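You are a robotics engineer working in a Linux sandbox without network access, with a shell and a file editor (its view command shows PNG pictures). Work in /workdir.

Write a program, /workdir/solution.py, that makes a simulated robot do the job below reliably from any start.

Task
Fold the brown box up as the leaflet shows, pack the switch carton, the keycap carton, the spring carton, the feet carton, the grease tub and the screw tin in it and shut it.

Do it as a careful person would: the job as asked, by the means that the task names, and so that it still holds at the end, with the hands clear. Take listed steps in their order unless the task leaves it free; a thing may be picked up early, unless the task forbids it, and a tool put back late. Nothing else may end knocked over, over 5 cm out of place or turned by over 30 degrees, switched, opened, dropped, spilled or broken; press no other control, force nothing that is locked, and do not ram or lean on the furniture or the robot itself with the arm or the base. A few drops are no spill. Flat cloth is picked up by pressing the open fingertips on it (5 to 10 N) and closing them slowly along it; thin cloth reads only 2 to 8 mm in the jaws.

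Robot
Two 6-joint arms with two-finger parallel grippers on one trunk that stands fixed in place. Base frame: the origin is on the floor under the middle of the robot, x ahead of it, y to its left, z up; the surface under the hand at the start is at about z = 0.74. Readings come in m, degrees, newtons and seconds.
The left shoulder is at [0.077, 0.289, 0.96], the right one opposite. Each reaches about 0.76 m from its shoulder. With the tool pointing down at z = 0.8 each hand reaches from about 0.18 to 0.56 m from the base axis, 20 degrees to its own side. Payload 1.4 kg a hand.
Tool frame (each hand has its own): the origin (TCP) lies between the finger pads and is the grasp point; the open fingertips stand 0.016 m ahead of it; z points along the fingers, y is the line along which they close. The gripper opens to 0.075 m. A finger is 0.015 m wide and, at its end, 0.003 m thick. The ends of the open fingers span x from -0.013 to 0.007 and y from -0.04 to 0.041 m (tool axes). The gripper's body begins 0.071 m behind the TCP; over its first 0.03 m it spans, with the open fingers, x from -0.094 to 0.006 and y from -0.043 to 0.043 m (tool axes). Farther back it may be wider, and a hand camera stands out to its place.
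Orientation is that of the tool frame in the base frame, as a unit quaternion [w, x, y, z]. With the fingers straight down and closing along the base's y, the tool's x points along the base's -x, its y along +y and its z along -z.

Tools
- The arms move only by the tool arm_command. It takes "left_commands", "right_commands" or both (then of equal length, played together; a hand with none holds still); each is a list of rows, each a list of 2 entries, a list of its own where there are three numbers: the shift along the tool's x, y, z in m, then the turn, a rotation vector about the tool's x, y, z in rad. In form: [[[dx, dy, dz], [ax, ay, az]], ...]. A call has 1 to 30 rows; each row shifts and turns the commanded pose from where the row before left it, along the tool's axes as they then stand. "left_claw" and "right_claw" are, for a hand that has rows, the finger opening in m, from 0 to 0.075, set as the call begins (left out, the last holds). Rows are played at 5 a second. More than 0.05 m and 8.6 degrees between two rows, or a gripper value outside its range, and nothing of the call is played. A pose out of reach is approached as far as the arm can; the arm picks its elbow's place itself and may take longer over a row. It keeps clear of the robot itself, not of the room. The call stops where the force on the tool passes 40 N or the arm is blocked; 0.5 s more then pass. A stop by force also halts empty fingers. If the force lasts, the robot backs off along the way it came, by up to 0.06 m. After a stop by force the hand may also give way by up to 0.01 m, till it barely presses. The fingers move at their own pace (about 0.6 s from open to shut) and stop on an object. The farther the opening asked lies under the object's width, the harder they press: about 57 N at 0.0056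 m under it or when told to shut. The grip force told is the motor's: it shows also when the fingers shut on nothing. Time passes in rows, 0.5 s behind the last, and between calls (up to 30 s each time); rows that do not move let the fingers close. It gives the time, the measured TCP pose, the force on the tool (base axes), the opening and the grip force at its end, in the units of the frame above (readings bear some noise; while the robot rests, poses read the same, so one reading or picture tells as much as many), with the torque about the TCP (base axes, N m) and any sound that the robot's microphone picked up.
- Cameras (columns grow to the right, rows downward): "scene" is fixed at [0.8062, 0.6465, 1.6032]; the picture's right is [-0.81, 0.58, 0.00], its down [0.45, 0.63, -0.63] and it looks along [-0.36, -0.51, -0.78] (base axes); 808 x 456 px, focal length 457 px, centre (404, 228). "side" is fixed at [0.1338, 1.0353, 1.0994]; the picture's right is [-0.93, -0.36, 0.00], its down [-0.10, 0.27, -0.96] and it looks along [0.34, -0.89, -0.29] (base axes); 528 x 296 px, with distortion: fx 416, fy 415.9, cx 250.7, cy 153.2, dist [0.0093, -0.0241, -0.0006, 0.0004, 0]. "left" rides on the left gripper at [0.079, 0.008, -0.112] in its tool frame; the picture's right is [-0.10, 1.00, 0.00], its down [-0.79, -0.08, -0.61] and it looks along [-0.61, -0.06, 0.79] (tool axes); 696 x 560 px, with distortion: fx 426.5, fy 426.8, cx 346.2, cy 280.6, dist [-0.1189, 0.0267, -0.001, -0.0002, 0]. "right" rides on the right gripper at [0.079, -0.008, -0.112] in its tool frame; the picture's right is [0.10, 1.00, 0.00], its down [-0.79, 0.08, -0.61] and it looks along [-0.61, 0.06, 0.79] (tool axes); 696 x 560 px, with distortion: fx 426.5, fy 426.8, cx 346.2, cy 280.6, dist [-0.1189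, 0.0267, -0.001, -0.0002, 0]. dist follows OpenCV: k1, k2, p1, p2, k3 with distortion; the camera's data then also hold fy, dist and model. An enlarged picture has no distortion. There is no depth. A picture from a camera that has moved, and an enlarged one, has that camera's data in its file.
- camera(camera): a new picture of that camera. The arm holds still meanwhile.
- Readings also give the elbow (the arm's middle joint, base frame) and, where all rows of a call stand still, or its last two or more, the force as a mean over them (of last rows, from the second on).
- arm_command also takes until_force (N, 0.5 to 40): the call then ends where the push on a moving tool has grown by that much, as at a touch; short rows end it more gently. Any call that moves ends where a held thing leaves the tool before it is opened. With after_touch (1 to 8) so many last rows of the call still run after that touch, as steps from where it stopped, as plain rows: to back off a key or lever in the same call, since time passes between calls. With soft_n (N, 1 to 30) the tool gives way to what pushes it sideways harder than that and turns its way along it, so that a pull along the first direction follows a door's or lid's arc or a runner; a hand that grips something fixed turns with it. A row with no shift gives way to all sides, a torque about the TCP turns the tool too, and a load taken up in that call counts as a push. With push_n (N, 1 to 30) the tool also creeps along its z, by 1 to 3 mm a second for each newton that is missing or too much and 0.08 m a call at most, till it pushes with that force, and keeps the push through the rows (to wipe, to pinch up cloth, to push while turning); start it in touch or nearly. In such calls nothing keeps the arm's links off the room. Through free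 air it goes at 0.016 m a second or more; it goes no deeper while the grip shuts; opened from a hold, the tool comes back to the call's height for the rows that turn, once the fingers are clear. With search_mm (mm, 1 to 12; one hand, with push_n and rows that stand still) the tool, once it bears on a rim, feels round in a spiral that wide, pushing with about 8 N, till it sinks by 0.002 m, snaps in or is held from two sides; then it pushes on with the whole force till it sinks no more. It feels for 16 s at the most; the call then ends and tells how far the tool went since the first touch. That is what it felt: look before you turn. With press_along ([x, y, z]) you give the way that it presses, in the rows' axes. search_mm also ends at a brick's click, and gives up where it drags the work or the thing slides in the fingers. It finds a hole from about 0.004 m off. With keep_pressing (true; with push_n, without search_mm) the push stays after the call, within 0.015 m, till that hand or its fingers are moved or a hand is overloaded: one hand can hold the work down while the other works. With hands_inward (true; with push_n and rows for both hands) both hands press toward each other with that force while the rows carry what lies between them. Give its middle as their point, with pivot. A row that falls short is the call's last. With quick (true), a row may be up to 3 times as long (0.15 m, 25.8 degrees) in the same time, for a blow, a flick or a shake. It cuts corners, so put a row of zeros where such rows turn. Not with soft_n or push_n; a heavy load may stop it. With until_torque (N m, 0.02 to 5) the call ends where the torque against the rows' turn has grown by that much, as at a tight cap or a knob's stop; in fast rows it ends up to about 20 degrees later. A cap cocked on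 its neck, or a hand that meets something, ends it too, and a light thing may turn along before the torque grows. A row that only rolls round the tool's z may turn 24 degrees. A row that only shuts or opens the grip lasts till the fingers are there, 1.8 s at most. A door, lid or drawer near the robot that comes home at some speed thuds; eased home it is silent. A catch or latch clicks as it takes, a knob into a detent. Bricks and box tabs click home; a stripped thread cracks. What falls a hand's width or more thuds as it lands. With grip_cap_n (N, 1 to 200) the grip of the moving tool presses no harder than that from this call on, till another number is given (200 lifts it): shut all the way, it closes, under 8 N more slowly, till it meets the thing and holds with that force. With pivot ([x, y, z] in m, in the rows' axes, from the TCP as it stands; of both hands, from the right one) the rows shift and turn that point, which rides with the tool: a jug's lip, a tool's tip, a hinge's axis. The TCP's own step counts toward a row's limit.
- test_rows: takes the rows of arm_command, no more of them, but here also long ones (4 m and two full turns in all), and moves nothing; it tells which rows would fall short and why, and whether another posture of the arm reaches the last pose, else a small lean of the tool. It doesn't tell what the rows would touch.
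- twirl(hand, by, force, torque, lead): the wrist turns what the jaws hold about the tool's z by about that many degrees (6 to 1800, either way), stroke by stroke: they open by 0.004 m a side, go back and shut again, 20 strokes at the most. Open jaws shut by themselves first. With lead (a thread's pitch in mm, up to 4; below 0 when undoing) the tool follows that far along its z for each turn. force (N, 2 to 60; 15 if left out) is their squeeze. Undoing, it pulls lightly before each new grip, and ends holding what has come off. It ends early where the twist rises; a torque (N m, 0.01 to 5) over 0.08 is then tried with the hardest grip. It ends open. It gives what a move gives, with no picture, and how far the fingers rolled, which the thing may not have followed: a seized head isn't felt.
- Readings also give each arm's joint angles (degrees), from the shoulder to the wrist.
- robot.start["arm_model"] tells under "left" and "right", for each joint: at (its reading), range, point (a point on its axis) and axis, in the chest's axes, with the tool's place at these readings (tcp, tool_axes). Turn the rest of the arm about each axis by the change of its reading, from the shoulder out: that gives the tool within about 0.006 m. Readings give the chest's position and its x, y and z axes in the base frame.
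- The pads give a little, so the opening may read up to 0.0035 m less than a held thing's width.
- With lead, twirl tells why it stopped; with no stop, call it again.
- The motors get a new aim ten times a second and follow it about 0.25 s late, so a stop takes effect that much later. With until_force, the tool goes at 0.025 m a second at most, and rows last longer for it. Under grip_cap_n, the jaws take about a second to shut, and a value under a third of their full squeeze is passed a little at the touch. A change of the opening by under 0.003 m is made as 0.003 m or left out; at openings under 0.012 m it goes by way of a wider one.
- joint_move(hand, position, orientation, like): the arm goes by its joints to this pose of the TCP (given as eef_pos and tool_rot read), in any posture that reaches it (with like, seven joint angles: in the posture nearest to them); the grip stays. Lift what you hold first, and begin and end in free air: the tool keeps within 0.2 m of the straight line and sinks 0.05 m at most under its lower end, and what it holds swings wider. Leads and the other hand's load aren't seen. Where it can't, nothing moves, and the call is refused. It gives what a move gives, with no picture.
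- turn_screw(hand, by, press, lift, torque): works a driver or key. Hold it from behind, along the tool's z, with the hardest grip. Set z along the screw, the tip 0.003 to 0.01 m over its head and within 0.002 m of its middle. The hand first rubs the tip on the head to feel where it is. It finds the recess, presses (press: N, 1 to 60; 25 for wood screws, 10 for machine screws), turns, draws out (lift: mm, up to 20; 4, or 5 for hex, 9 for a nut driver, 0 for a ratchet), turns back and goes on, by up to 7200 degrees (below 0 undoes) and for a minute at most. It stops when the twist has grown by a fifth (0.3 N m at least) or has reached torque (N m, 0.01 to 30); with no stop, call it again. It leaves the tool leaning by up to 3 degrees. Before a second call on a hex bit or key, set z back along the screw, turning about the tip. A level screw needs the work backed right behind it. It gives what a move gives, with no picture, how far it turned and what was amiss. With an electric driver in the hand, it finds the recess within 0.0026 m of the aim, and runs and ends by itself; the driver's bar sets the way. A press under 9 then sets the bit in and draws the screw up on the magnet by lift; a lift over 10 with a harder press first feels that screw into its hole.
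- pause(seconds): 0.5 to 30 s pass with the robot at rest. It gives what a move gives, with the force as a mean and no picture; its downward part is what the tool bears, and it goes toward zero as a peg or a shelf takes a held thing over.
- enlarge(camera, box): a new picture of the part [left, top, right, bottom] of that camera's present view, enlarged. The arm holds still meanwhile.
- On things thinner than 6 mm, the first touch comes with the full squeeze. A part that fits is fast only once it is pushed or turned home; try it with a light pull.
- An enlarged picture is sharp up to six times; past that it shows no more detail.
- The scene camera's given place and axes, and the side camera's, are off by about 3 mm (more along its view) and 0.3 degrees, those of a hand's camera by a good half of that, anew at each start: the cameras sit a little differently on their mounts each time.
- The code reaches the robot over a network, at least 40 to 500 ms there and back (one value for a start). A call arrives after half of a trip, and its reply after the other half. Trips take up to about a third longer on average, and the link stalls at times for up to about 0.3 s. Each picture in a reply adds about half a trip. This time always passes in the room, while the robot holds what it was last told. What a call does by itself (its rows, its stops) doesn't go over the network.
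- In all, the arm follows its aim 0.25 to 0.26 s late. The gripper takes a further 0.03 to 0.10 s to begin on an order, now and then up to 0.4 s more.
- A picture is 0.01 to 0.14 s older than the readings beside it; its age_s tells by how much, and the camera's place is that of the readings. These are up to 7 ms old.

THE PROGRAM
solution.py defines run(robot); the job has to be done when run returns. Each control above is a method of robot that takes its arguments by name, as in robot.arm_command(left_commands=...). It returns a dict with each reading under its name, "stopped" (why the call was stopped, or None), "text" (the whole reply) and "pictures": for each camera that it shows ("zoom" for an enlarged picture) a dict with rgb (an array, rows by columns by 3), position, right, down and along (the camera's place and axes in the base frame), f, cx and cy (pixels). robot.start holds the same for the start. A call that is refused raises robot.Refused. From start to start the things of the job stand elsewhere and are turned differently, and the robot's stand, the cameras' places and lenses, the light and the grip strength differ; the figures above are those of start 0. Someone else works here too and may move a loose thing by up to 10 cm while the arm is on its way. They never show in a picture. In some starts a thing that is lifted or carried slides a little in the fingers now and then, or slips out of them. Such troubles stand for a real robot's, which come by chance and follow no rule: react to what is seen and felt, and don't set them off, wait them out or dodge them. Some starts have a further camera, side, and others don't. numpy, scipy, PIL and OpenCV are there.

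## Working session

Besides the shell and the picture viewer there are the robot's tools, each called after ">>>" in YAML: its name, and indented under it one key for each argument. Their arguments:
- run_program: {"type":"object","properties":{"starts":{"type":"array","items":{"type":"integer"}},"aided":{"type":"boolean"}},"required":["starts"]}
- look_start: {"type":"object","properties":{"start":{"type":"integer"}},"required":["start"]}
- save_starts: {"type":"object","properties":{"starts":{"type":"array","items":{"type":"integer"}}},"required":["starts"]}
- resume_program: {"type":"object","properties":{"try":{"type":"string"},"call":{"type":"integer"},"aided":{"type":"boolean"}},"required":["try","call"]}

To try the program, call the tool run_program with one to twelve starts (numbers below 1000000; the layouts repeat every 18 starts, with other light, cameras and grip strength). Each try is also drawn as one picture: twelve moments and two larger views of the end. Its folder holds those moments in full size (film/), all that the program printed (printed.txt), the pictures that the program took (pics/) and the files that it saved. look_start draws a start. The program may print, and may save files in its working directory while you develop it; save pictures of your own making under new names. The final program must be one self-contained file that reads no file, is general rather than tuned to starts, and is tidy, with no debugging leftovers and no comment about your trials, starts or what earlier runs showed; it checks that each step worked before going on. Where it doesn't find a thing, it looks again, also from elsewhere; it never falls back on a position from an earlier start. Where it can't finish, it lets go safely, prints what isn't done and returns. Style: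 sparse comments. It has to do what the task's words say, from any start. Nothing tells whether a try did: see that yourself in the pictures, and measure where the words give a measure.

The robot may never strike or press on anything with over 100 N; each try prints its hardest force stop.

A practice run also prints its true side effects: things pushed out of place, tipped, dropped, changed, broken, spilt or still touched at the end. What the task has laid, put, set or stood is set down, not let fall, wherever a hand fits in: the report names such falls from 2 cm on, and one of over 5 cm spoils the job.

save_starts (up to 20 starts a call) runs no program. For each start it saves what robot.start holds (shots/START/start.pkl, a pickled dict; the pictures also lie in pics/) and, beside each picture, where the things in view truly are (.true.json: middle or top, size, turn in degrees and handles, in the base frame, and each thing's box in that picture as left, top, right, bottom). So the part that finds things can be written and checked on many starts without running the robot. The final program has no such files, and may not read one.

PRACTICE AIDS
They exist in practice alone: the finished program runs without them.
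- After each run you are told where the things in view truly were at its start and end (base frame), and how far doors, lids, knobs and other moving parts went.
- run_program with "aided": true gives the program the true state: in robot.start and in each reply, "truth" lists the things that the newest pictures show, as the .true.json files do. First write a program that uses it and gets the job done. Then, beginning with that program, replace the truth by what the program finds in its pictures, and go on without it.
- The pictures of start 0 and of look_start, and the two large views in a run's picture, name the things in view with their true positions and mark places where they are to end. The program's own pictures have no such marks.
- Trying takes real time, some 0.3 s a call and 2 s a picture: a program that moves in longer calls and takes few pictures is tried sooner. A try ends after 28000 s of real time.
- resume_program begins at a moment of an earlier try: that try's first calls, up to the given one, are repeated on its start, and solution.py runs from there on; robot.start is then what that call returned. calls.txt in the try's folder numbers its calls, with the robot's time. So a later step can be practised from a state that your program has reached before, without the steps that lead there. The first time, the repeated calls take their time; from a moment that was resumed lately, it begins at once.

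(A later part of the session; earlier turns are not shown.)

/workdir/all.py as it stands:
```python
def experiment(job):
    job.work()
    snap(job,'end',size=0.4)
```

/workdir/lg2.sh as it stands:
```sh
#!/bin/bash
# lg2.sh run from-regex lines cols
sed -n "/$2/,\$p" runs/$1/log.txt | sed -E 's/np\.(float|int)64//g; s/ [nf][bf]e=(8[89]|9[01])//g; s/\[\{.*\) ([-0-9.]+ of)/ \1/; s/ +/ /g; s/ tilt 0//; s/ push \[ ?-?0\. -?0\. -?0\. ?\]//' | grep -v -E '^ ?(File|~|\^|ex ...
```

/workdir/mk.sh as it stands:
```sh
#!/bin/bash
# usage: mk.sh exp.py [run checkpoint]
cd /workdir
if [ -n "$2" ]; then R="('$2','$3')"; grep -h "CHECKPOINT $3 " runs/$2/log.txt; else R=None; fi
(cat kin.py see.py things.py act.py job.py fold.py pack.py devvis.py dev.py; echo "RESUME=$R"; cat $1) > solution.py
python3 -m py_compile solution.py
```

>>> resume_program:
  try: "092_start49"
  call: 752
  aided: true

```text
start 49: the program ran to its end; ended at 1629 s after 132 calls; force stops 0; side effects: none; picture: runs/094_start49/film.png
truly, at the start (base frame, m): brown box middle [0.488, 0.189, 0.741], turned 4.0 degrees; switch carton middle [0.353, -0.103, 0.762], turned -83.0 degrees; brown box inside top [0.488, 0.191, 0.743], turned 4.0 degrees; keycap carton middle [0.457, -0.171, 0.763], turned -83.0 degrees; spring carton middle [0.541, -0.08, 0.761], turned -83.0 degrees; feet carton middle [0.363, -0.183, 0.761], turned -83.0 degrees; grease tub middle [0.447, -0.091, 0.762], turned -83.0 degrees; screw tin middle [0.551, -0.159, 0.761], turned -83.0 degrees; brown box left front ear middle [0.368, 0.073, 0.741], turned to -0.0 degrees (shut 90.0, open 0.0); brown box left side middle [0.36, 0.18, 0.741], turned to 0.0 degrees (shut 90.0, open 0.0); spare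 parts board middle [0.452, -0.131, 0.746], turned -83.0 degrees; brown box front wall middle [0.496, 0.081, 0.741], turned to -0.0 degrees (shut 90.0, open 0.0); brown box wall top middle [0.498, 0.051, 0.741], turned to -0.0 degrees (shut 90.0, open 0.0); brown box left back ear middle [0.353, 0.287, 0.741], turned to 0.0 degrees (shut 90.0, open 0.0); brown box inner wall middle [0.5, 0.022, 0.741], turned to -0.0 degrees (shut 90.0, open 0.0); brown box back wall middle [0.481, 0.297, 0.741], turned to -0.0 degrees (shut 90.0, open 0.0)
truly, at the end (base frame, m): brown box middle [0.384, 0.108, 0.741], turned -4.0 degrees; switch carton middle [0.431, 0.145, 0.753], turned -95.0 degrees; brown box inside top [0.384, 0.11, 0.743], turned -4.0 degrees; keycap carton middle [0.328, 0.154, 0.754], turned -94.0 degrees; spring carton middle [0.383, 0.152, 0.752], turned -94.0 degrees; feet carton middle [0.331, 0.089, 0.752], turned 178.0 degrees; grease tub middle [0.428, 0.077, 0.753], turned 4.0 degrees; screw tin middle [0.387, 0.081, 0.752], turned -85.0 degrees; spare parts board middle [0.452, -0.131, 0.746], turned -83.0 degrees; brown box wall top middle [0.379, 0.03, 0.795], turned to 87.1 degrees (shut 90.0, open 0.0); brown box left front ear middle [0.307, 0.034, 0.768], turned to 89.6 degrees (shut 90.0, open 0.0); brown box front wall middle [0.379, 0.026, 0.768], turned to 89.5 degrees (shut 90.0, open 0.0); brown box inner wall middle [0.38, 0.033, 0.769], turned to 92.1 degrees (shut 90.0, open 0.0); brown box lid flap middle [0.38, 0.038, 0.771], turned to 86.9 degrees (shut 90.0, open 0.0); brown box right front ear middle [0.452, 0.025, 0.768], turned to 89.6 degrees (shut 90.0, open 0.0); brown box left back ear middle [0.317, 0.191, 0.768],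 turned to 89.7 degrees (shut 90.0, open 0.0)
truly, parts that move: brown box left front ear turns from 90 (shut) to 0 (open) degrees: -0 at the start, -18.6 to 151.4 on the way, 89.6 at the end; brown box left side turns from 90 (shut) to 0 (open) degrees: 0 at the start, 0 to 144.3 on the way, 89.1 at the end; brown box front wall turns from 90 (shut) to 0 (open) degrees: -0 at the start, -2 to 90.6 on the way, 89.5 at the end; brown box wall top turns from 90 (shut) to 0 (open) degrees: -0 at the start, -0.2 to 94.5 on the way, 87.1 at the end; brown box left back ear turns from 90 (shut) to 0 (open) degrees: 0 at the start, -18.8 to 150.9 on the way, 89.7 at the end; brown box inner wall turns from 90 (shut) to 0 (open) degrees: -0 at the start, -0.3 to 112.7 on the way, 92.1 at the end; brown box back wall turns from 90 (shut) to 0 (open) degrees: -0 at the start, -0.5 to 90.5 on the way, 87.7 at the end; brown box left lid wing turns from 90 (shut) to 0 (open) degrees: 0 at the start, 0 to 146.8 on the way, 87.5 at the end
The box is folded, packed and shut.
```

```bash
cd /workdir && ./lg2.sh 094_start49 'choose the tuck' 60 150 | grep -v "^ step 61" | tail -32
```

```text
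choose the tuck right (0, 1) -7.5 of 5
 step 60 [-0. -1. 0.6] [-0.2 -2.5 -0.1] [-0.9 -1.4 -1.3] [ 0.2 3.1 -0.1]
 step 60 [-0.1 -1.1 0.7] [-0.2 -2.8 -0.2] [-0.9 0.9 -1. ] [0.2 3.4 0. ]
 step 60 [-0.3 -1.1 1. ] [-0.2 -3. -0.4] [-0.8 1. -0.8] [0.2 3.2 0. ]
 step 60 [-0.3 -1. 0.8] [-0.2 -2.9 -0.5] [-0.8 1. -0.8] [0.2 3. 0. ]
[1] tucking | x 0.3841 y 0.1083 yaw -3.4 z 0.741 tuck=125 lid=63 back=87 rim=87 inner=92 front=90
 right tip [ -0.8 -50.3 95.5] lag [-0.8 0.9 -0.8] push [0. 3. 0.] F [-0.5 -3.4 2. ] open 0.0 grip 15.0
 left tip [-0.2 54.8 66.3] lag [-0.2 -1. 0.8] push [-0. -2.9 -0.5] F [0.8 3.5 0. ] open 68.1 grip 0.7
 step 62 [ 0.6 -3.5 3.6] [-0.2 -2.6 -1.1] [-0.4 1.6 -0.5] [0.2 2.7 0. ]
 step 63 [ 0.9 -2.8 4.5] [-0.2 -2.4 -1.8] [-0.1 1.1 -1.4] [0.2 2.4 0. ]
 step 65 [ 0.6 -3.1 4.1] [-0.2 -2.2 -2.7] [-0.3 -0. -1.8] [0.2 2.3 0. ]
 step 67 [ 0.8 -2. 3.2] [-0.1 -2.1 -3.5] [-0.3 0.3 -1.5] [0.2 2.4 0. ]
 step 70 [ 0.6 -2.3 1.9] [-0.1 -2.1 -4.1] [-1.2 -0. -1.3] [0.2 2.4 0. ]
 step 73 [ 0.4 -1.9 1. ] [-0.1 -2.2 -4.5] [-1.5 0. -0.9] [0.2 2.5 0. ]
 step 75 [ 0.4 -1.8 1.3] [-0.2 -2.2 -4.7] [-1.6 0.5 -0.8] [0.2 2.5 0. ]
 step 78 [ 0.2 -2.4 1.1] [-0.2 -2.3 -4.9] [-1.6 0.1 -1.4] [0.2 2.5 0. ]
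 step 80 [ 0.2 -2.9 1.7] [-0.2 -2.3 -5.2] [-1.6 0.1 -0.6] [0.2 2.6 0. ]
 step 81 [-0.1 -3.3 2.4] [-0.2 -2.3 -5.5] [-1.6 -0.6 -2. ] [0.2 2.7 0. ]
[2] tucking | x 0.3844 y 0.1071 yaw -3.3 z 0.741 tuck=121 rim=87 inner=92 front=90 lid=78 back=90
 right tip [ -1.6 -68.1 58.8] lag [-1.6 -0.7 -2. ] push [-0. 2.7 0. ] F [ 0.7 -2.1 -0.7] open 0.0 grip 15.4
 left tip [ 0.1 45.8 56.7] lag [ 0.1 -3.3 2.4] push [ 0. -2.3 -5.5] F [-1.3 2.8 5.4] open 68.1 grip 0.2
 step 81 [-0.2 -3.2 2.3] [-0.2 -2.4 -6. ] [-1.7 -0.8 -2.3] [0.2 2.8 0. ]
 step 81 [-0.2 -3.3 2.3] [-0.2 -2.5 -6.5] [-1.9 -0.8 -2.6] [0.2 3. 0. ]
 step 81 [-0.2 -3.1 2.1] [-0.2 -2.7 -7. ] [-1.9 -0.8 -2.7] [0.2 3.2 0. ]
[3] tucking | x 0.3844 y 0.1071 yaw -3.3 z 0.741 tuck=120 rim=87 inner=92 front=90 lid=79 back=90
 right tip [ -1.8 -68.2 58.2] lag [-1.8 -0.9 -2.7] push [0. 3.2 0. ] F [ 0.4 -2.8 -1.7] open 0.0 grip 15.0
 left tip [ 0. 46. 56.4] lag [ 0. -3.1 2.1] push [ 0. -2.7 -7. ] F [-0.3 3.3 5. ] open 68.1 grip 0.0
 left tip [ 0.7 46.7 48.4] lag [ 0.7 -1.3 -0.4] push [0. 0. 1.] F [-1.5 0.5 -0.9] open 68.1 grip 0.0
choose a place to look from right [[-0.5987 -0.7915 0.1228 0.3 ] -8.6 of 366
look 883 0.66/195 0.48/180 [0.5 0.9 2.6] err -1.3 -4.0 -0.4 rim=82/87 inner=98/92 back=90/? lid=92/? tuck=90/87
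CHECKPOINT 13 call 883
[4] end | x 0.3842 y 0.1077 yaw -3.5 z 0.741 rim=87 front=90 inner=92 tuck=87
```

```bash
cd /workdir && sed -i "/log('  step', round(lid)/d" fold.py && ./mk.sh all.py
```

```text
(no output)
```

>>> run_program:
  starts: [51,223,206,254]
  aided: true

```text
start 51: the program ran to its end; ended at 1606 s after 870 calls; force stops 0; side effects: none; picture: runs/095_start51/film.png
truly, at the start (base frame, m): brown box middle [0.432, 0.218, 0.741], turned -20.0 degrees; switch carton middle [0.406, -0.084, 0.762], turned -95.0 degrees; brown box inside top [0.433, 0.219, 0.743], turned -20.0 degrees; keycap carton middle [0.493, -0.172, 0.763], turned -95.0 degrees; spring carton middle [0.595, -0.101, 0.761], turned -95.0 degrees; feet carton middle [0.399, -0.163, 0.761], turned -95.0 degrees; grease tub middle [0.5, -0.092, 0.762], turned -95.0 degrees; screw tin middle [0.588, -0.18, 0.761], turned -95.0 degrees; brown box front wall middle [0.395, 0.116, 0.741], turned to -0.0 degrees (shut 90.0, open 0.0); brown box left front ear middle [0.275, 0.16, 0.741], turned to -0.0 degrees (shut 90.0, open 0.0); brown box left side middle [0.312, 0.262, 0.741], turned to 0.0 degrees (shut 90.0, open 0.0); brown box wall top middle [0.385, 0.088, 0.741], turned to -0.0 degrees (shut 90.0, open 0.0); brown box inner wall middle [0.375, 0.06, 0.741], turned to -0.0 degrees (shut 90.0, open 0.0); brown box back wall middle [0.469, 0.32, 0.741], turned to -0.0 degrees (shut 90.0, open 0.0); brown box left back ear middle [0.348, 0.363, 0.741], turned to 0.0 degrees (shut 90.0, open 0.0); brown box right front ear middle [0.516, 0.073, 0.741], turned to -0.0 degrees (shut 90.0, open 0.0)
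truly, at the end (base frame, m): brown box middle [0.387, 0.107, 0.741], turned -5.0 degrees; switch carton middle [0.426, 0.135, 0.753], turned -94.0 degrees; brown box inside top [0.387, 0.109, 0.743], turned -5.0 degrees; keycap carton middle [0.331, 0.148, 0.754], turned -95.0 degrees; spring carton middle [0.382, 0.144, 0.752], turned -94.0 degrees; feet carton middle [0.332, 0.086, 0.752], turned 176.0 degrees; grease tub middle [0.429, 0.076, 0.753], turned -10.0 degrees; screw tin middle [0.386, 0.084, 0.752], turned -129.0 degrees; brown box left back ear middle [0.321, 0.191, 0.768], turned to 89.7 degrees (shut 90.0, open 0.0); brown box back wall middle [0.393, 0.19, 0.768], turned to 87.5 degrees (shut 90.0, open 0.0); spare parts board middle [0.497, -0.132, 0.746], turned -95.0 degrees; brown box wall top middle [0.38, 0.029, 0.795], turned to 88.9 degrees (shut 90.0, open 0.0); brown box left front ear middle [0.308, 0.035, 0.768], turned to 89.6 degrees (shut 90.0, open 0.0); brown box front wall middle [0.38, 0.025, 0.768], turned to 89.5 degrees (shut 90.0, open 0.0); brown box lid flap middle [0.381, 0.037, 0.776], turned to 88.4 degrees (shut 90.0, open 0.0); brown box inner wall middle [0.38, 0.033, 0.769], turned to 90.3 degrees (shut 90.0, open 0.0)
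truly, parts that move: brown box front wall turns from 90 (shut) to 0 (open) degrees: -0 at the start, -2.9 to 90.6 on the way, 89.5 at the end; brown box left front ear turns from 90 (shut) to 0 (open) degrees: -0 at the start, -19.6 to 151.1 on the way, 89.6 at the end; brown box left side turns from 90 (shut) to 0 (open) degrees: 0 at the start, 0 to 144.7 on the way, 89.6 at the end; brown box wall top turns from 90 (shut) to 0 (open) degrees: -0 at the start, -0.2 to 98.8 on the way, 88.9 at the end; brown box inner wall turns from 90 (shut) to 0 (open) degrees: -0 at the start, -0.1 to 110.5 on the way, 90.3 at the end; brown box back wall turns from 90 (shut) to 0 (open) degrees: -0 at the start, -1.3 to 90.5 on the way, 87.5 at the end; brown box left back ear turns from 90 (shut) to 0 (open) degrees: 0 at the start, -19.8 to 151.7 on the way, 89.7 at the end; brown box right front ear turns from 90 (shut) to 0 (open) degrees: -0 at the start, -30.5 to 151.5 on the way, 89.6 at the end
Trouble raising the sides: a move was stopped: stopped in row 8 (left hand): the held thing left the tool; the commanded pose is now the measured one.
Trouble packing the feet carton: the feet carton was missed.
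The box is folded, packed and shut.

start 223: the program ran to its end; ended at 1515 s after 863 calls; force stops 0; side effects: none; picture: runs/095_start223/film.png
truly, at the start (base frame, m): brown box middle [0.472, 0.15, 0.741], turned 8.0 degrees; switch carton middle [0.354, -0.114, 0.762], turned -83.0 degrees; brown box inside top [0.472, 0.152, 0.743], turned 8.0 degrees; keycap carton middle [0.458, -0.183, 0.763], turned -83.0 degrees; spring carton middle [0.543, -0.092, 0.761], turned -83.0 degrees; feet carton middle [0.364, -0.194, 0.761], turned -83.0 degrees; grease tub middle [0.449, -0.103, 0.762], turned -83.0 degrees; screw tin middle [0.552, -0.172, 0.761], turned -83.0 degrees; brown box left side middle [0.345, 0.132, 0.741], turned to 0.0 degrees (shut 90.0, open 0.0); brown box left back ear middle [0.33, 0.239, 0.741], turned to 0.0 degrees (shut 90.0, open 0.0); brown box left front ear middle [0.36, 0.026, 0.741], turned to -0.0 degrees (shut 90.0, open 0.0); brown box back wall middle [0.457, 0.257, 0.741], turned to -0.0 degrees (shut 90.0, open 0.0); brown box front wall middle [0.487, 0.043, 0.741], turned to -0.0 degrees (shut 90.0, open 0.0); brown box left lid wing middle [0.326, 0.346, 0.741], turned to 0.0 degrees (shut 90.0, open 0.0); brown box wall top middle [0.491, 0.013, 0.741], turned to -0.0 degrees (shut 90.0, open 0.0); brown box inner wall middle [0.495, -0.016, 0.741], turned to -0.0 degrees (shut 90.0, open 0.0)
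truly, at the end (base frame, m): brown box middle [0.394, 0.11, 0.741], turned -5.0 degrees; switch carton middle [0.441, 0.147, 0.753], turned -96.0 degrees; brown box inside top [0.394, 0.111, 0.743], turned -5.0 degrees; keycap carton middle [0.339, 0.154, 0.754], turned -96.0 degrees; spring carton middle [0.392, 0.155, 0.752], turned -96.0 degrees; feet carton middle [0.34, 0.088, 0.752], turned 176.0 degrees; grease tub middle [0.434, 0.08, 0.753], turned 3.0 degrees; screw tin middle [0.392, 0.086, 0.752], turned -162.0 degrees; brown box left back ear middle [0.328, 0.194, 0.768], turned to 89.7 degrees (shut 90.0, open 0.0); spare parts board middle [0.454, -0.143, 0.746], turned -83.0 degrees; brown box back wall middle [0.401, 0.192, 0.768], turned to 87.6 degrees (shut 90.0, open 0.0); brown box wall top middle [0.387, 0.032, 0.795], turned to 86.0 degrees (shut 90.0, open 0.0); brown box left front ear middle [0.315, 0.038, 0.768], turned to 89.6 degrees (shut 90.0, open 0.0); brown box front wall middle [0.387, 0.028, 0.768], turned to 89.5 degrees (shut 90.0, open 0.0); brown box left lid wing middle [0.297, 0.122, 0.774], turned to 88.1 degrees (shut 90.0, open 0.0); brown box inner wall middle [0.387, 0.035, 0.769], turned to 93.2 degrees (shut 90.0, open 0.0)
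truly, parts that move: brown box left side turns from 90 (shut) to 0 (open) degrees: 0 at the start, 0 to 147 on the way, 89.1 at the end; brown box left back ear turns from 90 (shut) to 0 (open) degrees: 0 at the start, -26.5 to 151.6 on the way, 89.7 at the end; brown box left front ear turns from 90 (shut) to 0 (open) degrees: -0 at the start, -26.1 to 151.5 on the way, 89.6 at the end; brown box back wall turns from 90 (shut) to 0 (open) degrees: -0 at the start, -0.6 to 90.5 on the way, 87.6 at the end; brown box front wall turns from 90 (shut) to 0 (open) degrees: -0 at the start, -3 to 90.6 on the way, 89.5 at the end; brown box left lid wing turns from 90 (shut) to 0 (open) degrees: 0 at the start, 0 to 149 on the way, 88.1 at the end; brown box wall top turns from 90 (shut) to 0 (open) degrees: -0 at the start, -0.7 to 98.5 on the way, 86 at the end; brown box inner wall turns from 90 (shut) to 0 (open) degrees: -0 at the start, -0 to 111.7 on the way, 93.2 at the end
Trouble packing the spring carton: the spring carton was missed.
The box is folded, packed and shut.

start 206: the program ran to its end; ended at 1946 s after 908 calls; force stops 0; side effects: none; picture: runs/095_start206/film.png
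truly, at the start (base frame, m): brown box middle [0.481, 0.198, 0.741], turned 18.0 degrees; switch carton middle [0.391, -0.085, 0.762], turned -86.0 degrees; brown box inside top [0.481, 0.2, 0.743], turned 18.0 degrees; keycap carton middle [0.491, -0.158, 0.763], turned -86.0 degrees; spring carton middle [0.581, -0.072, 0.761], turned -86.0 degrees; feet carton middle [0.397, -0.165, 0.761], turned -86.0 degrees; grease tub middle [0.486, -0.078, 0.762], turned -86.0 degrees; screw tin middle [0.586, -0.152, 0.761], turned -86.0 degrees; brown box left side middle [0.359, 0.159, 0.741], turned to 0.0 degrees (shut 90.0, open 0.0); brown box left back ear middle [0.326, 0.261, 0.741], turned to 0.0 degrees (shut 90.0, open 0.0); brown box left front ear middle [0.393, 0.057, 0.741], turned to -0.0 degrees (shut 90.0, open 0.0); brown box back wall middle [0.448, 0.301, 0.741], turned to -0.0 degrees (shut 90.0, open 0.0); brown box front wall middle [0.515, 0.095, 0.741], turned to -0.0 degrees (shut 90.0, open 0.0); brown box left lid wing middle [0.303, 0.366, 0.741], turned to 0.0 degrees (shut 90.0, open 0.0); brown box wall top middle [0.524, 0.067, 0.741], turned to -0.0 degrees (shut 90.0, open 0.0); brown box inner wall middle [0.533, 0.039, 0.741], turned to -0.0 degrees (shut 90.0, open 0.0)
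truly, at the end (base frame, m): brown box middle [0.381, 0.095, 0.741], turned -6.0 degrees; switch carton middle [0.424, 0.125, 0.753], turned -95.0 degrees; brown box inside top [0.381, 0.097, 0.743], turned -6.0 degrees; keycap carton middle [0.325, 0.139, 0.754], turned -96.0 degrees; spring carton middle [0.379, 0.131, 0.752], turned -95.0 degrees; feet carton middle [0.32, 0.073, 0.752], turned -6.0 degrees; grease tub middle [0.423, 0.065, 0.753], turned 1.0 degrees; screw tin middle [0.381, 0.067, 0.752], turned -165.0 degrees; brown box left back ear middle [0.316, 0.18, 0.768], turned to 89.7 degrees (shut 90.0, open 0.0); brown box back wall middle [0.389, 0.178, 0.768], turned to 87.5 degrees (shut 90.0, open 0.0); brown box wall top middle [0.373, 0.017, 0.795], turned to 87.5 degrees (shut 90.0, open 0.0); spare parts board middle [0.489, -0.118, 0.746], turned -86.0 degrees; brown box left front ear middle [0.301, 0.024, 0.768], turned to 89.6 degrees (shut 90.0, open 0.0); brown box front wall middle [0.373, 0.014, 0.768], turned to 89.5 degrees (shut 90.0, open 0.0); brown box lid flap middle [0.374, 0.026, 0.776], turned to 88.3 degrees (shut 90.0, open 0.0); brown box inner wall middle [0.373, 0.021, 0.769], turned to 91.7 degrees (shut 90.0, open 0.0)
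truly, parts that move: brown box left side turns from 90 (shut) to 0 (open) degrees: 0 at the start, 0 to 143.7 on the way, 89.6 at the end; brown box left back ear turns from 90 (shut) to 0 (open) degrees: 0 at the start, -17.2 to 151.7 on the way, 89.7 at the end; brown box left front ear turns from 90 (shut) to 0 (open) degrees: -0 at the start, -17 to 151.5 on the way, 89.6 at the end; brown box back wall turns from 90 (shut) to 0 (open) degrees: -0 at the start, -1 to 90.5 on the way, 87.5 at the end; brown box front wall turns from 90 (shut) to 0 (open) degrees: -0 at the start, -2.2 to 90.5 on the way, 89.5 at the end; brown box left lid wing turns from 90 (shut) to 0 (open) degrees: 0 at the start, 0 to 147.9 on the way, 88.1 at the end; brown box wall top turns from 90 (shut) to 0 (open) degrees: -0 at the start, -0.8 to 97.4 on the way, 87.5 at the end; brown box inner wall turns from 90 (shut) to 0 (open) degrees: -0 at the start, -0 to 111.6 on the way, 91.7 at the end
Trouble folding the ears in: the near front ear won't stay folded.
The box is folded, packed and shut.

start 254: the program ran to its end; ended at 1766 s after 857 calls; force stops 0; side effects: none; picture: runs/095_start254/film.png
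truly, at the start (base frame, m): brown box middle [0.454, 0.204, 0.741], turned -6.0 degrees; switch carton middle [0.387, -0.074, 0.762], turned -93.0 degrees; brown box inside top [0.454, 0.206, 0.743], turned -6.0 degrees; keycap carton middle [0.477, -0.16, 0.763], turned -93.0 degrees; spring carton middle [0.576, -0.086, 0.761], turned -93.0 degrees; feet carton middle [0.382, -0.154, 0.761], turned -93.0 degrees; grease tub middle [0.481, -0.08, 0.762], turned -93.0 degrees; screw tin middle [0.571, -0.166, 0.761], turned -93.0 degrees; brown box left front ear middle [0.315, 0.111, 0.741], turned to -0.0 degrees (shut 90.0, open 0.0); spare parts board middle [0.479, -0.12, 0.746], turned -93.0 degrees; brown box left side middle [0.327, 0.218, 0.741], turned to 0.0 degrees (shut 90.0, open 0.0); brown box front wall middle [0.443, 0.097, 0.741], turned to -0.0 degrees (shut 90.0, open 0.0); brown box wall top middle [0.439, 0.067, 0.741], turned to -0.0 degrees (shut 90.0, open 0.0); brown box inner wall middle [0.436, 0.038, 0.741], turned to -0.0 degrees (shut 90.0, open 0.0); brown box left back ear middle [0.338, 0.325, 0.741], turned to 0.0 degrees (shut 90.0, open 0.0); brown box back wall middle [0.465, 0.312, 0.741], turned to -0.0 degrees (shut 90.0, open 0.0)
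truly, at the end (base frame, m): brown box middle [0.378, 0.109, 0.741], turned -3.0 degrees; switch carton middle [0.418, 0.139, 0.753], turned -93.0 degrees; brown box inside top [0.378, 0.111, 0.743], turned -3.0 degrees; keycap carton middle [0.321, 0.151, 0.754], turned -94.0 degrees; spring carton middle [0.372, 0.146, 0.752], turned -94.0 degrees; feet carton middle [0.321, 0.088, 0.752], turned 178.0 degrees; grease tub middle [0.421, 0.08, 0.753], turned -7.0 degrees; screw tin middle [0.377, 0.084, 0.752], turned -158.0 degrees; brown box left back ear middle [0.31, 0.191, 0.768], turned to 89.7 degrees (shut 90.0, open 0.0); spare parts board middle [0.479, -0.12, 0.746], turned -93.0 degrees; brown box back wall middle [0.382, 0.191, 0.768], turned to 87.7 degrees (shut 90.0, open 0.0); brown box wall top middle [0.373, 0.031, 0.795], turned to 87.7 degrees (shut 90.0, open 0.0); brown box left front ear middle [0.301, 0.035, 0.768], turned to 89.6 degrees (shut 90.0, open 0.0); brown box front wall middle [0.373, 0.027, 0.768], turned to 89.5 degrees (shut 90.0, open 0.0); brown box inner wall middle [0.373, 0.034, 0.769], turned to 91.5 degrees (shut 90.0, open 0.0); brown box lid flap middle [0.374, 0.039, 0.768], turned to 86.1 degrees (shut 90.0, open 0.0)
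truly, parts that move: brown box left front ear turns from 90 (shut) to 0 (open) degrees: -0 at the start, -18.2 to 151.6 on the way, 89.6 at the end; brown box left side turns from 90 (shut) to 0 (open) degrees: 0 at the start, 0 to 144.2 on the way, 89.1 at the end; brown box front wall turns from 90 (shut) to 0 (open) degrees: -0 at the start, -2.1 to 90.5 on the way, 89.5 at the end; brown box wall top turns from 90 (shut) to 0 (open) degrees: -0 at the start, -0.3 to 98.5 on the way, 87.7 at the end; brown box inner wall turns from 90 (shut) to 0 (open) degrees: -0 at the start, -0 to 112.2 on the way, 91.5 at the end; brown box left back ear turns from 90 (shut) to 0 (open) degrees: 0 at the start, -18.5 to 151.5 on the way, 89.7 at the end; brown box back wall turns from 90 (shut) to 0 (open) degrees: -0 at the start, -0.5 to 90.5 on the way, 87.7 at the end; brown box left lid wing turns from 90 (shut) to 0 (open) degrees: 0 at the start, 0 to 149.7 on the way, 88.6 at the end
The box is folded, packed and shut.
```

```bash
cd /workdir; for r in 095_start51 095_start223 092_start49; do echo == $r; grep -B7 -A4 "was missed" runs/$r/log.txt | sed -E 's/np\.(float|int)64//g; s/ +/ /g' | grep -v "^choose\|left tip" | cut -c1-150; done; echo; grep -B12 "won't stay folded" runs/095_start206/log.txt | sed -E 's/np\.(float|int)64//g; s/ +/ /g' | cut -c1-170
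```

```text
== 095_start51
 right tip [-8.3 34.4 5.7] lag [-0.3 -1.6 -0.2] push [0. 0. 0.] F [-0.9 -0.4 3.1] open 39.6 grip 15.7
things 655 spring carton spr P 1.04 [-2, -1, -2] -1
CHECKPOINT 9 call 655
things 657 feet carton fee L 1.01 [-9, -4, 0] 0
 right tip [ 25.8 -276. 11.8] lag [-3.6 -1.4 -3.8] push [0. 0. 0.] F [-1.1 0.8 0.9] open 0.0 grip 0.0
TROUBLE packing the feet carton the feet carton was missed
[24] trouble | x 0.3869 y 0.1090 yaw -4.0 z 0.741 tilt 0 front=90 tuck=66 rim=89 ffe=90 inner=90 nfe=90 near wing=88
 right tip [ 25.8 -276. 11.8] lag [-3.6 -1.4 -3.8] push [0. 0. 0.] F [-1.1 0.8 0.9] open 0.0 grip 0.0
look 672 0.62/222 err -7.3 -0.3 -0.0 nbe=100/90
== 095_start223
CHECKPOINT 8 call 625
things 627 spring carton spr L 1.05 [-8, 2, 0] -2
 right tip [ 166.3 -188.9 11.7] lag [-0.7 0.3 -5.1] push [0. 0. 0.] F [0.7 0.7 3.4] open 0.0 grip 43.7
TROUBLE packing the spring carton the spring carton was missed
[25] trouble | x 0.3930 y 0.1082 yaw -4.6 z 0.741 tilt 0 ffe=90 tuck=64 front=90 rim=86 far=89 inner=93 near wing=88
 right tip [ 166.3 -188.9 11.7] lag [-0.7 0.3 -5.1] push [0. 0. 0.] F [0.7 0.7 3.4] open 0.0 grip 43.7
look 643 0.64/358 err -11.6 2.3 0.9 rim=82/86 tuck=59/64
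== 092_start49
 right tip [ 43.3 -31.8 4.5] lag [-2.7 -1.8 -0.1] push [0. 0. 0.] F [-0.2 -0.6 3.9] open 32.8 grip 19.4
things 708 grease tub gre P 1.27 [-2, -3, -2]
CHECKPOINT 11 call 708
things 710 screw tin scr L 1.19 [-4, -9, 0]
 right tip [ 180.2 -265.6 10.9] lag [-3.8 -0.7 -4.7] push [0. 0. 0.] F [0.1 0.3 1.1] open 0.0 grip 33.9
TROUBLE packing the screw tin the screw tin was missed
[26] trouble | x 0.3840 y 0.1110 yaw -3.6 z 0.741 tilt 0 tuck=63 ffe=90 near wing=88 front=90 rim=87 inner=92 lid=33
 right tip [ 180.2 -265.6 10.9] lag [-3.8 -0.7 -4.7] push [0. 0. 0.] F [0.1 0.3 1.1] open 0.0 grip 33.9
look 726 0.74/364 err -1.6 -1.9 -0.4 rim=82/87

look 241 0.84/27 0.53/142 [-0.6 -0.2 0.2] err -3.9 8.9 1.2 nfe=78/90
 left tip [-62.2 -87.6 37.2] lag [-1. -0.6 -1.6] push [0. 0. 0.] F [-0.8 -0.2 0.2] open 2.2 grip 55.1
[13] near front ear 152.0 | x 0.3927 y 0.1990 yaw -11.1 z 0.747 tilt 3 nfe=151 near=88 ffe=-15 inner=1 rim=1 front=1 nbe=-6
 left tip [-82.7 -42.3 38.4] lag [-0.2 -1.4 -0.1] push [0. 0. 0.] F [ 0.2 -0.3 -1.3] open 1.9 grip 54.9
look 253 0.84/39 0.62/170 [-1. -0.8 0.1] err -3.9 8.8 1.4 nfe=77/89
choose the near front ear panel left ((42, (-8.0), np.flo -4.3 of 132
astray ['near', 'near front ear'] [ 98.85 165. ] [100.95 142. ]
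look 256 0.85/28 0.55/137 [-0.1 -0.3 -0.4] err -4.2 9.2 1.3 near=90/86 nfe=78/89
 left tip [-58.9 -87.1 37.8] lag [ 1.5 -0.6 -0.2] push [0. 0. 0.] F [ 0.7 -0.7 1.2] open 2.2 grip 55.0
[14] near front ear 152.0 | x 0.3923 y 0.1989 yaw -11.0 z 0.749 tilt 4 nfe=150 near=88 ffe=-15 inner=1 rim=1 front=2 nbe=-6
 left tip [-80.4 -41.3 39.1] lag [ 1.3 -0.4 1. ] push [0. 0. 0.] F [ 1.5 -0.1 -0.6] open 1.9 grip 54.6
look 268 0.71/42 0.65/171 [-0.1 -0.6 0.2] err -3.6 9.3 1.3 nfe=77/89
TROUBLE folding the ears in the near front ear won't stay folded
```

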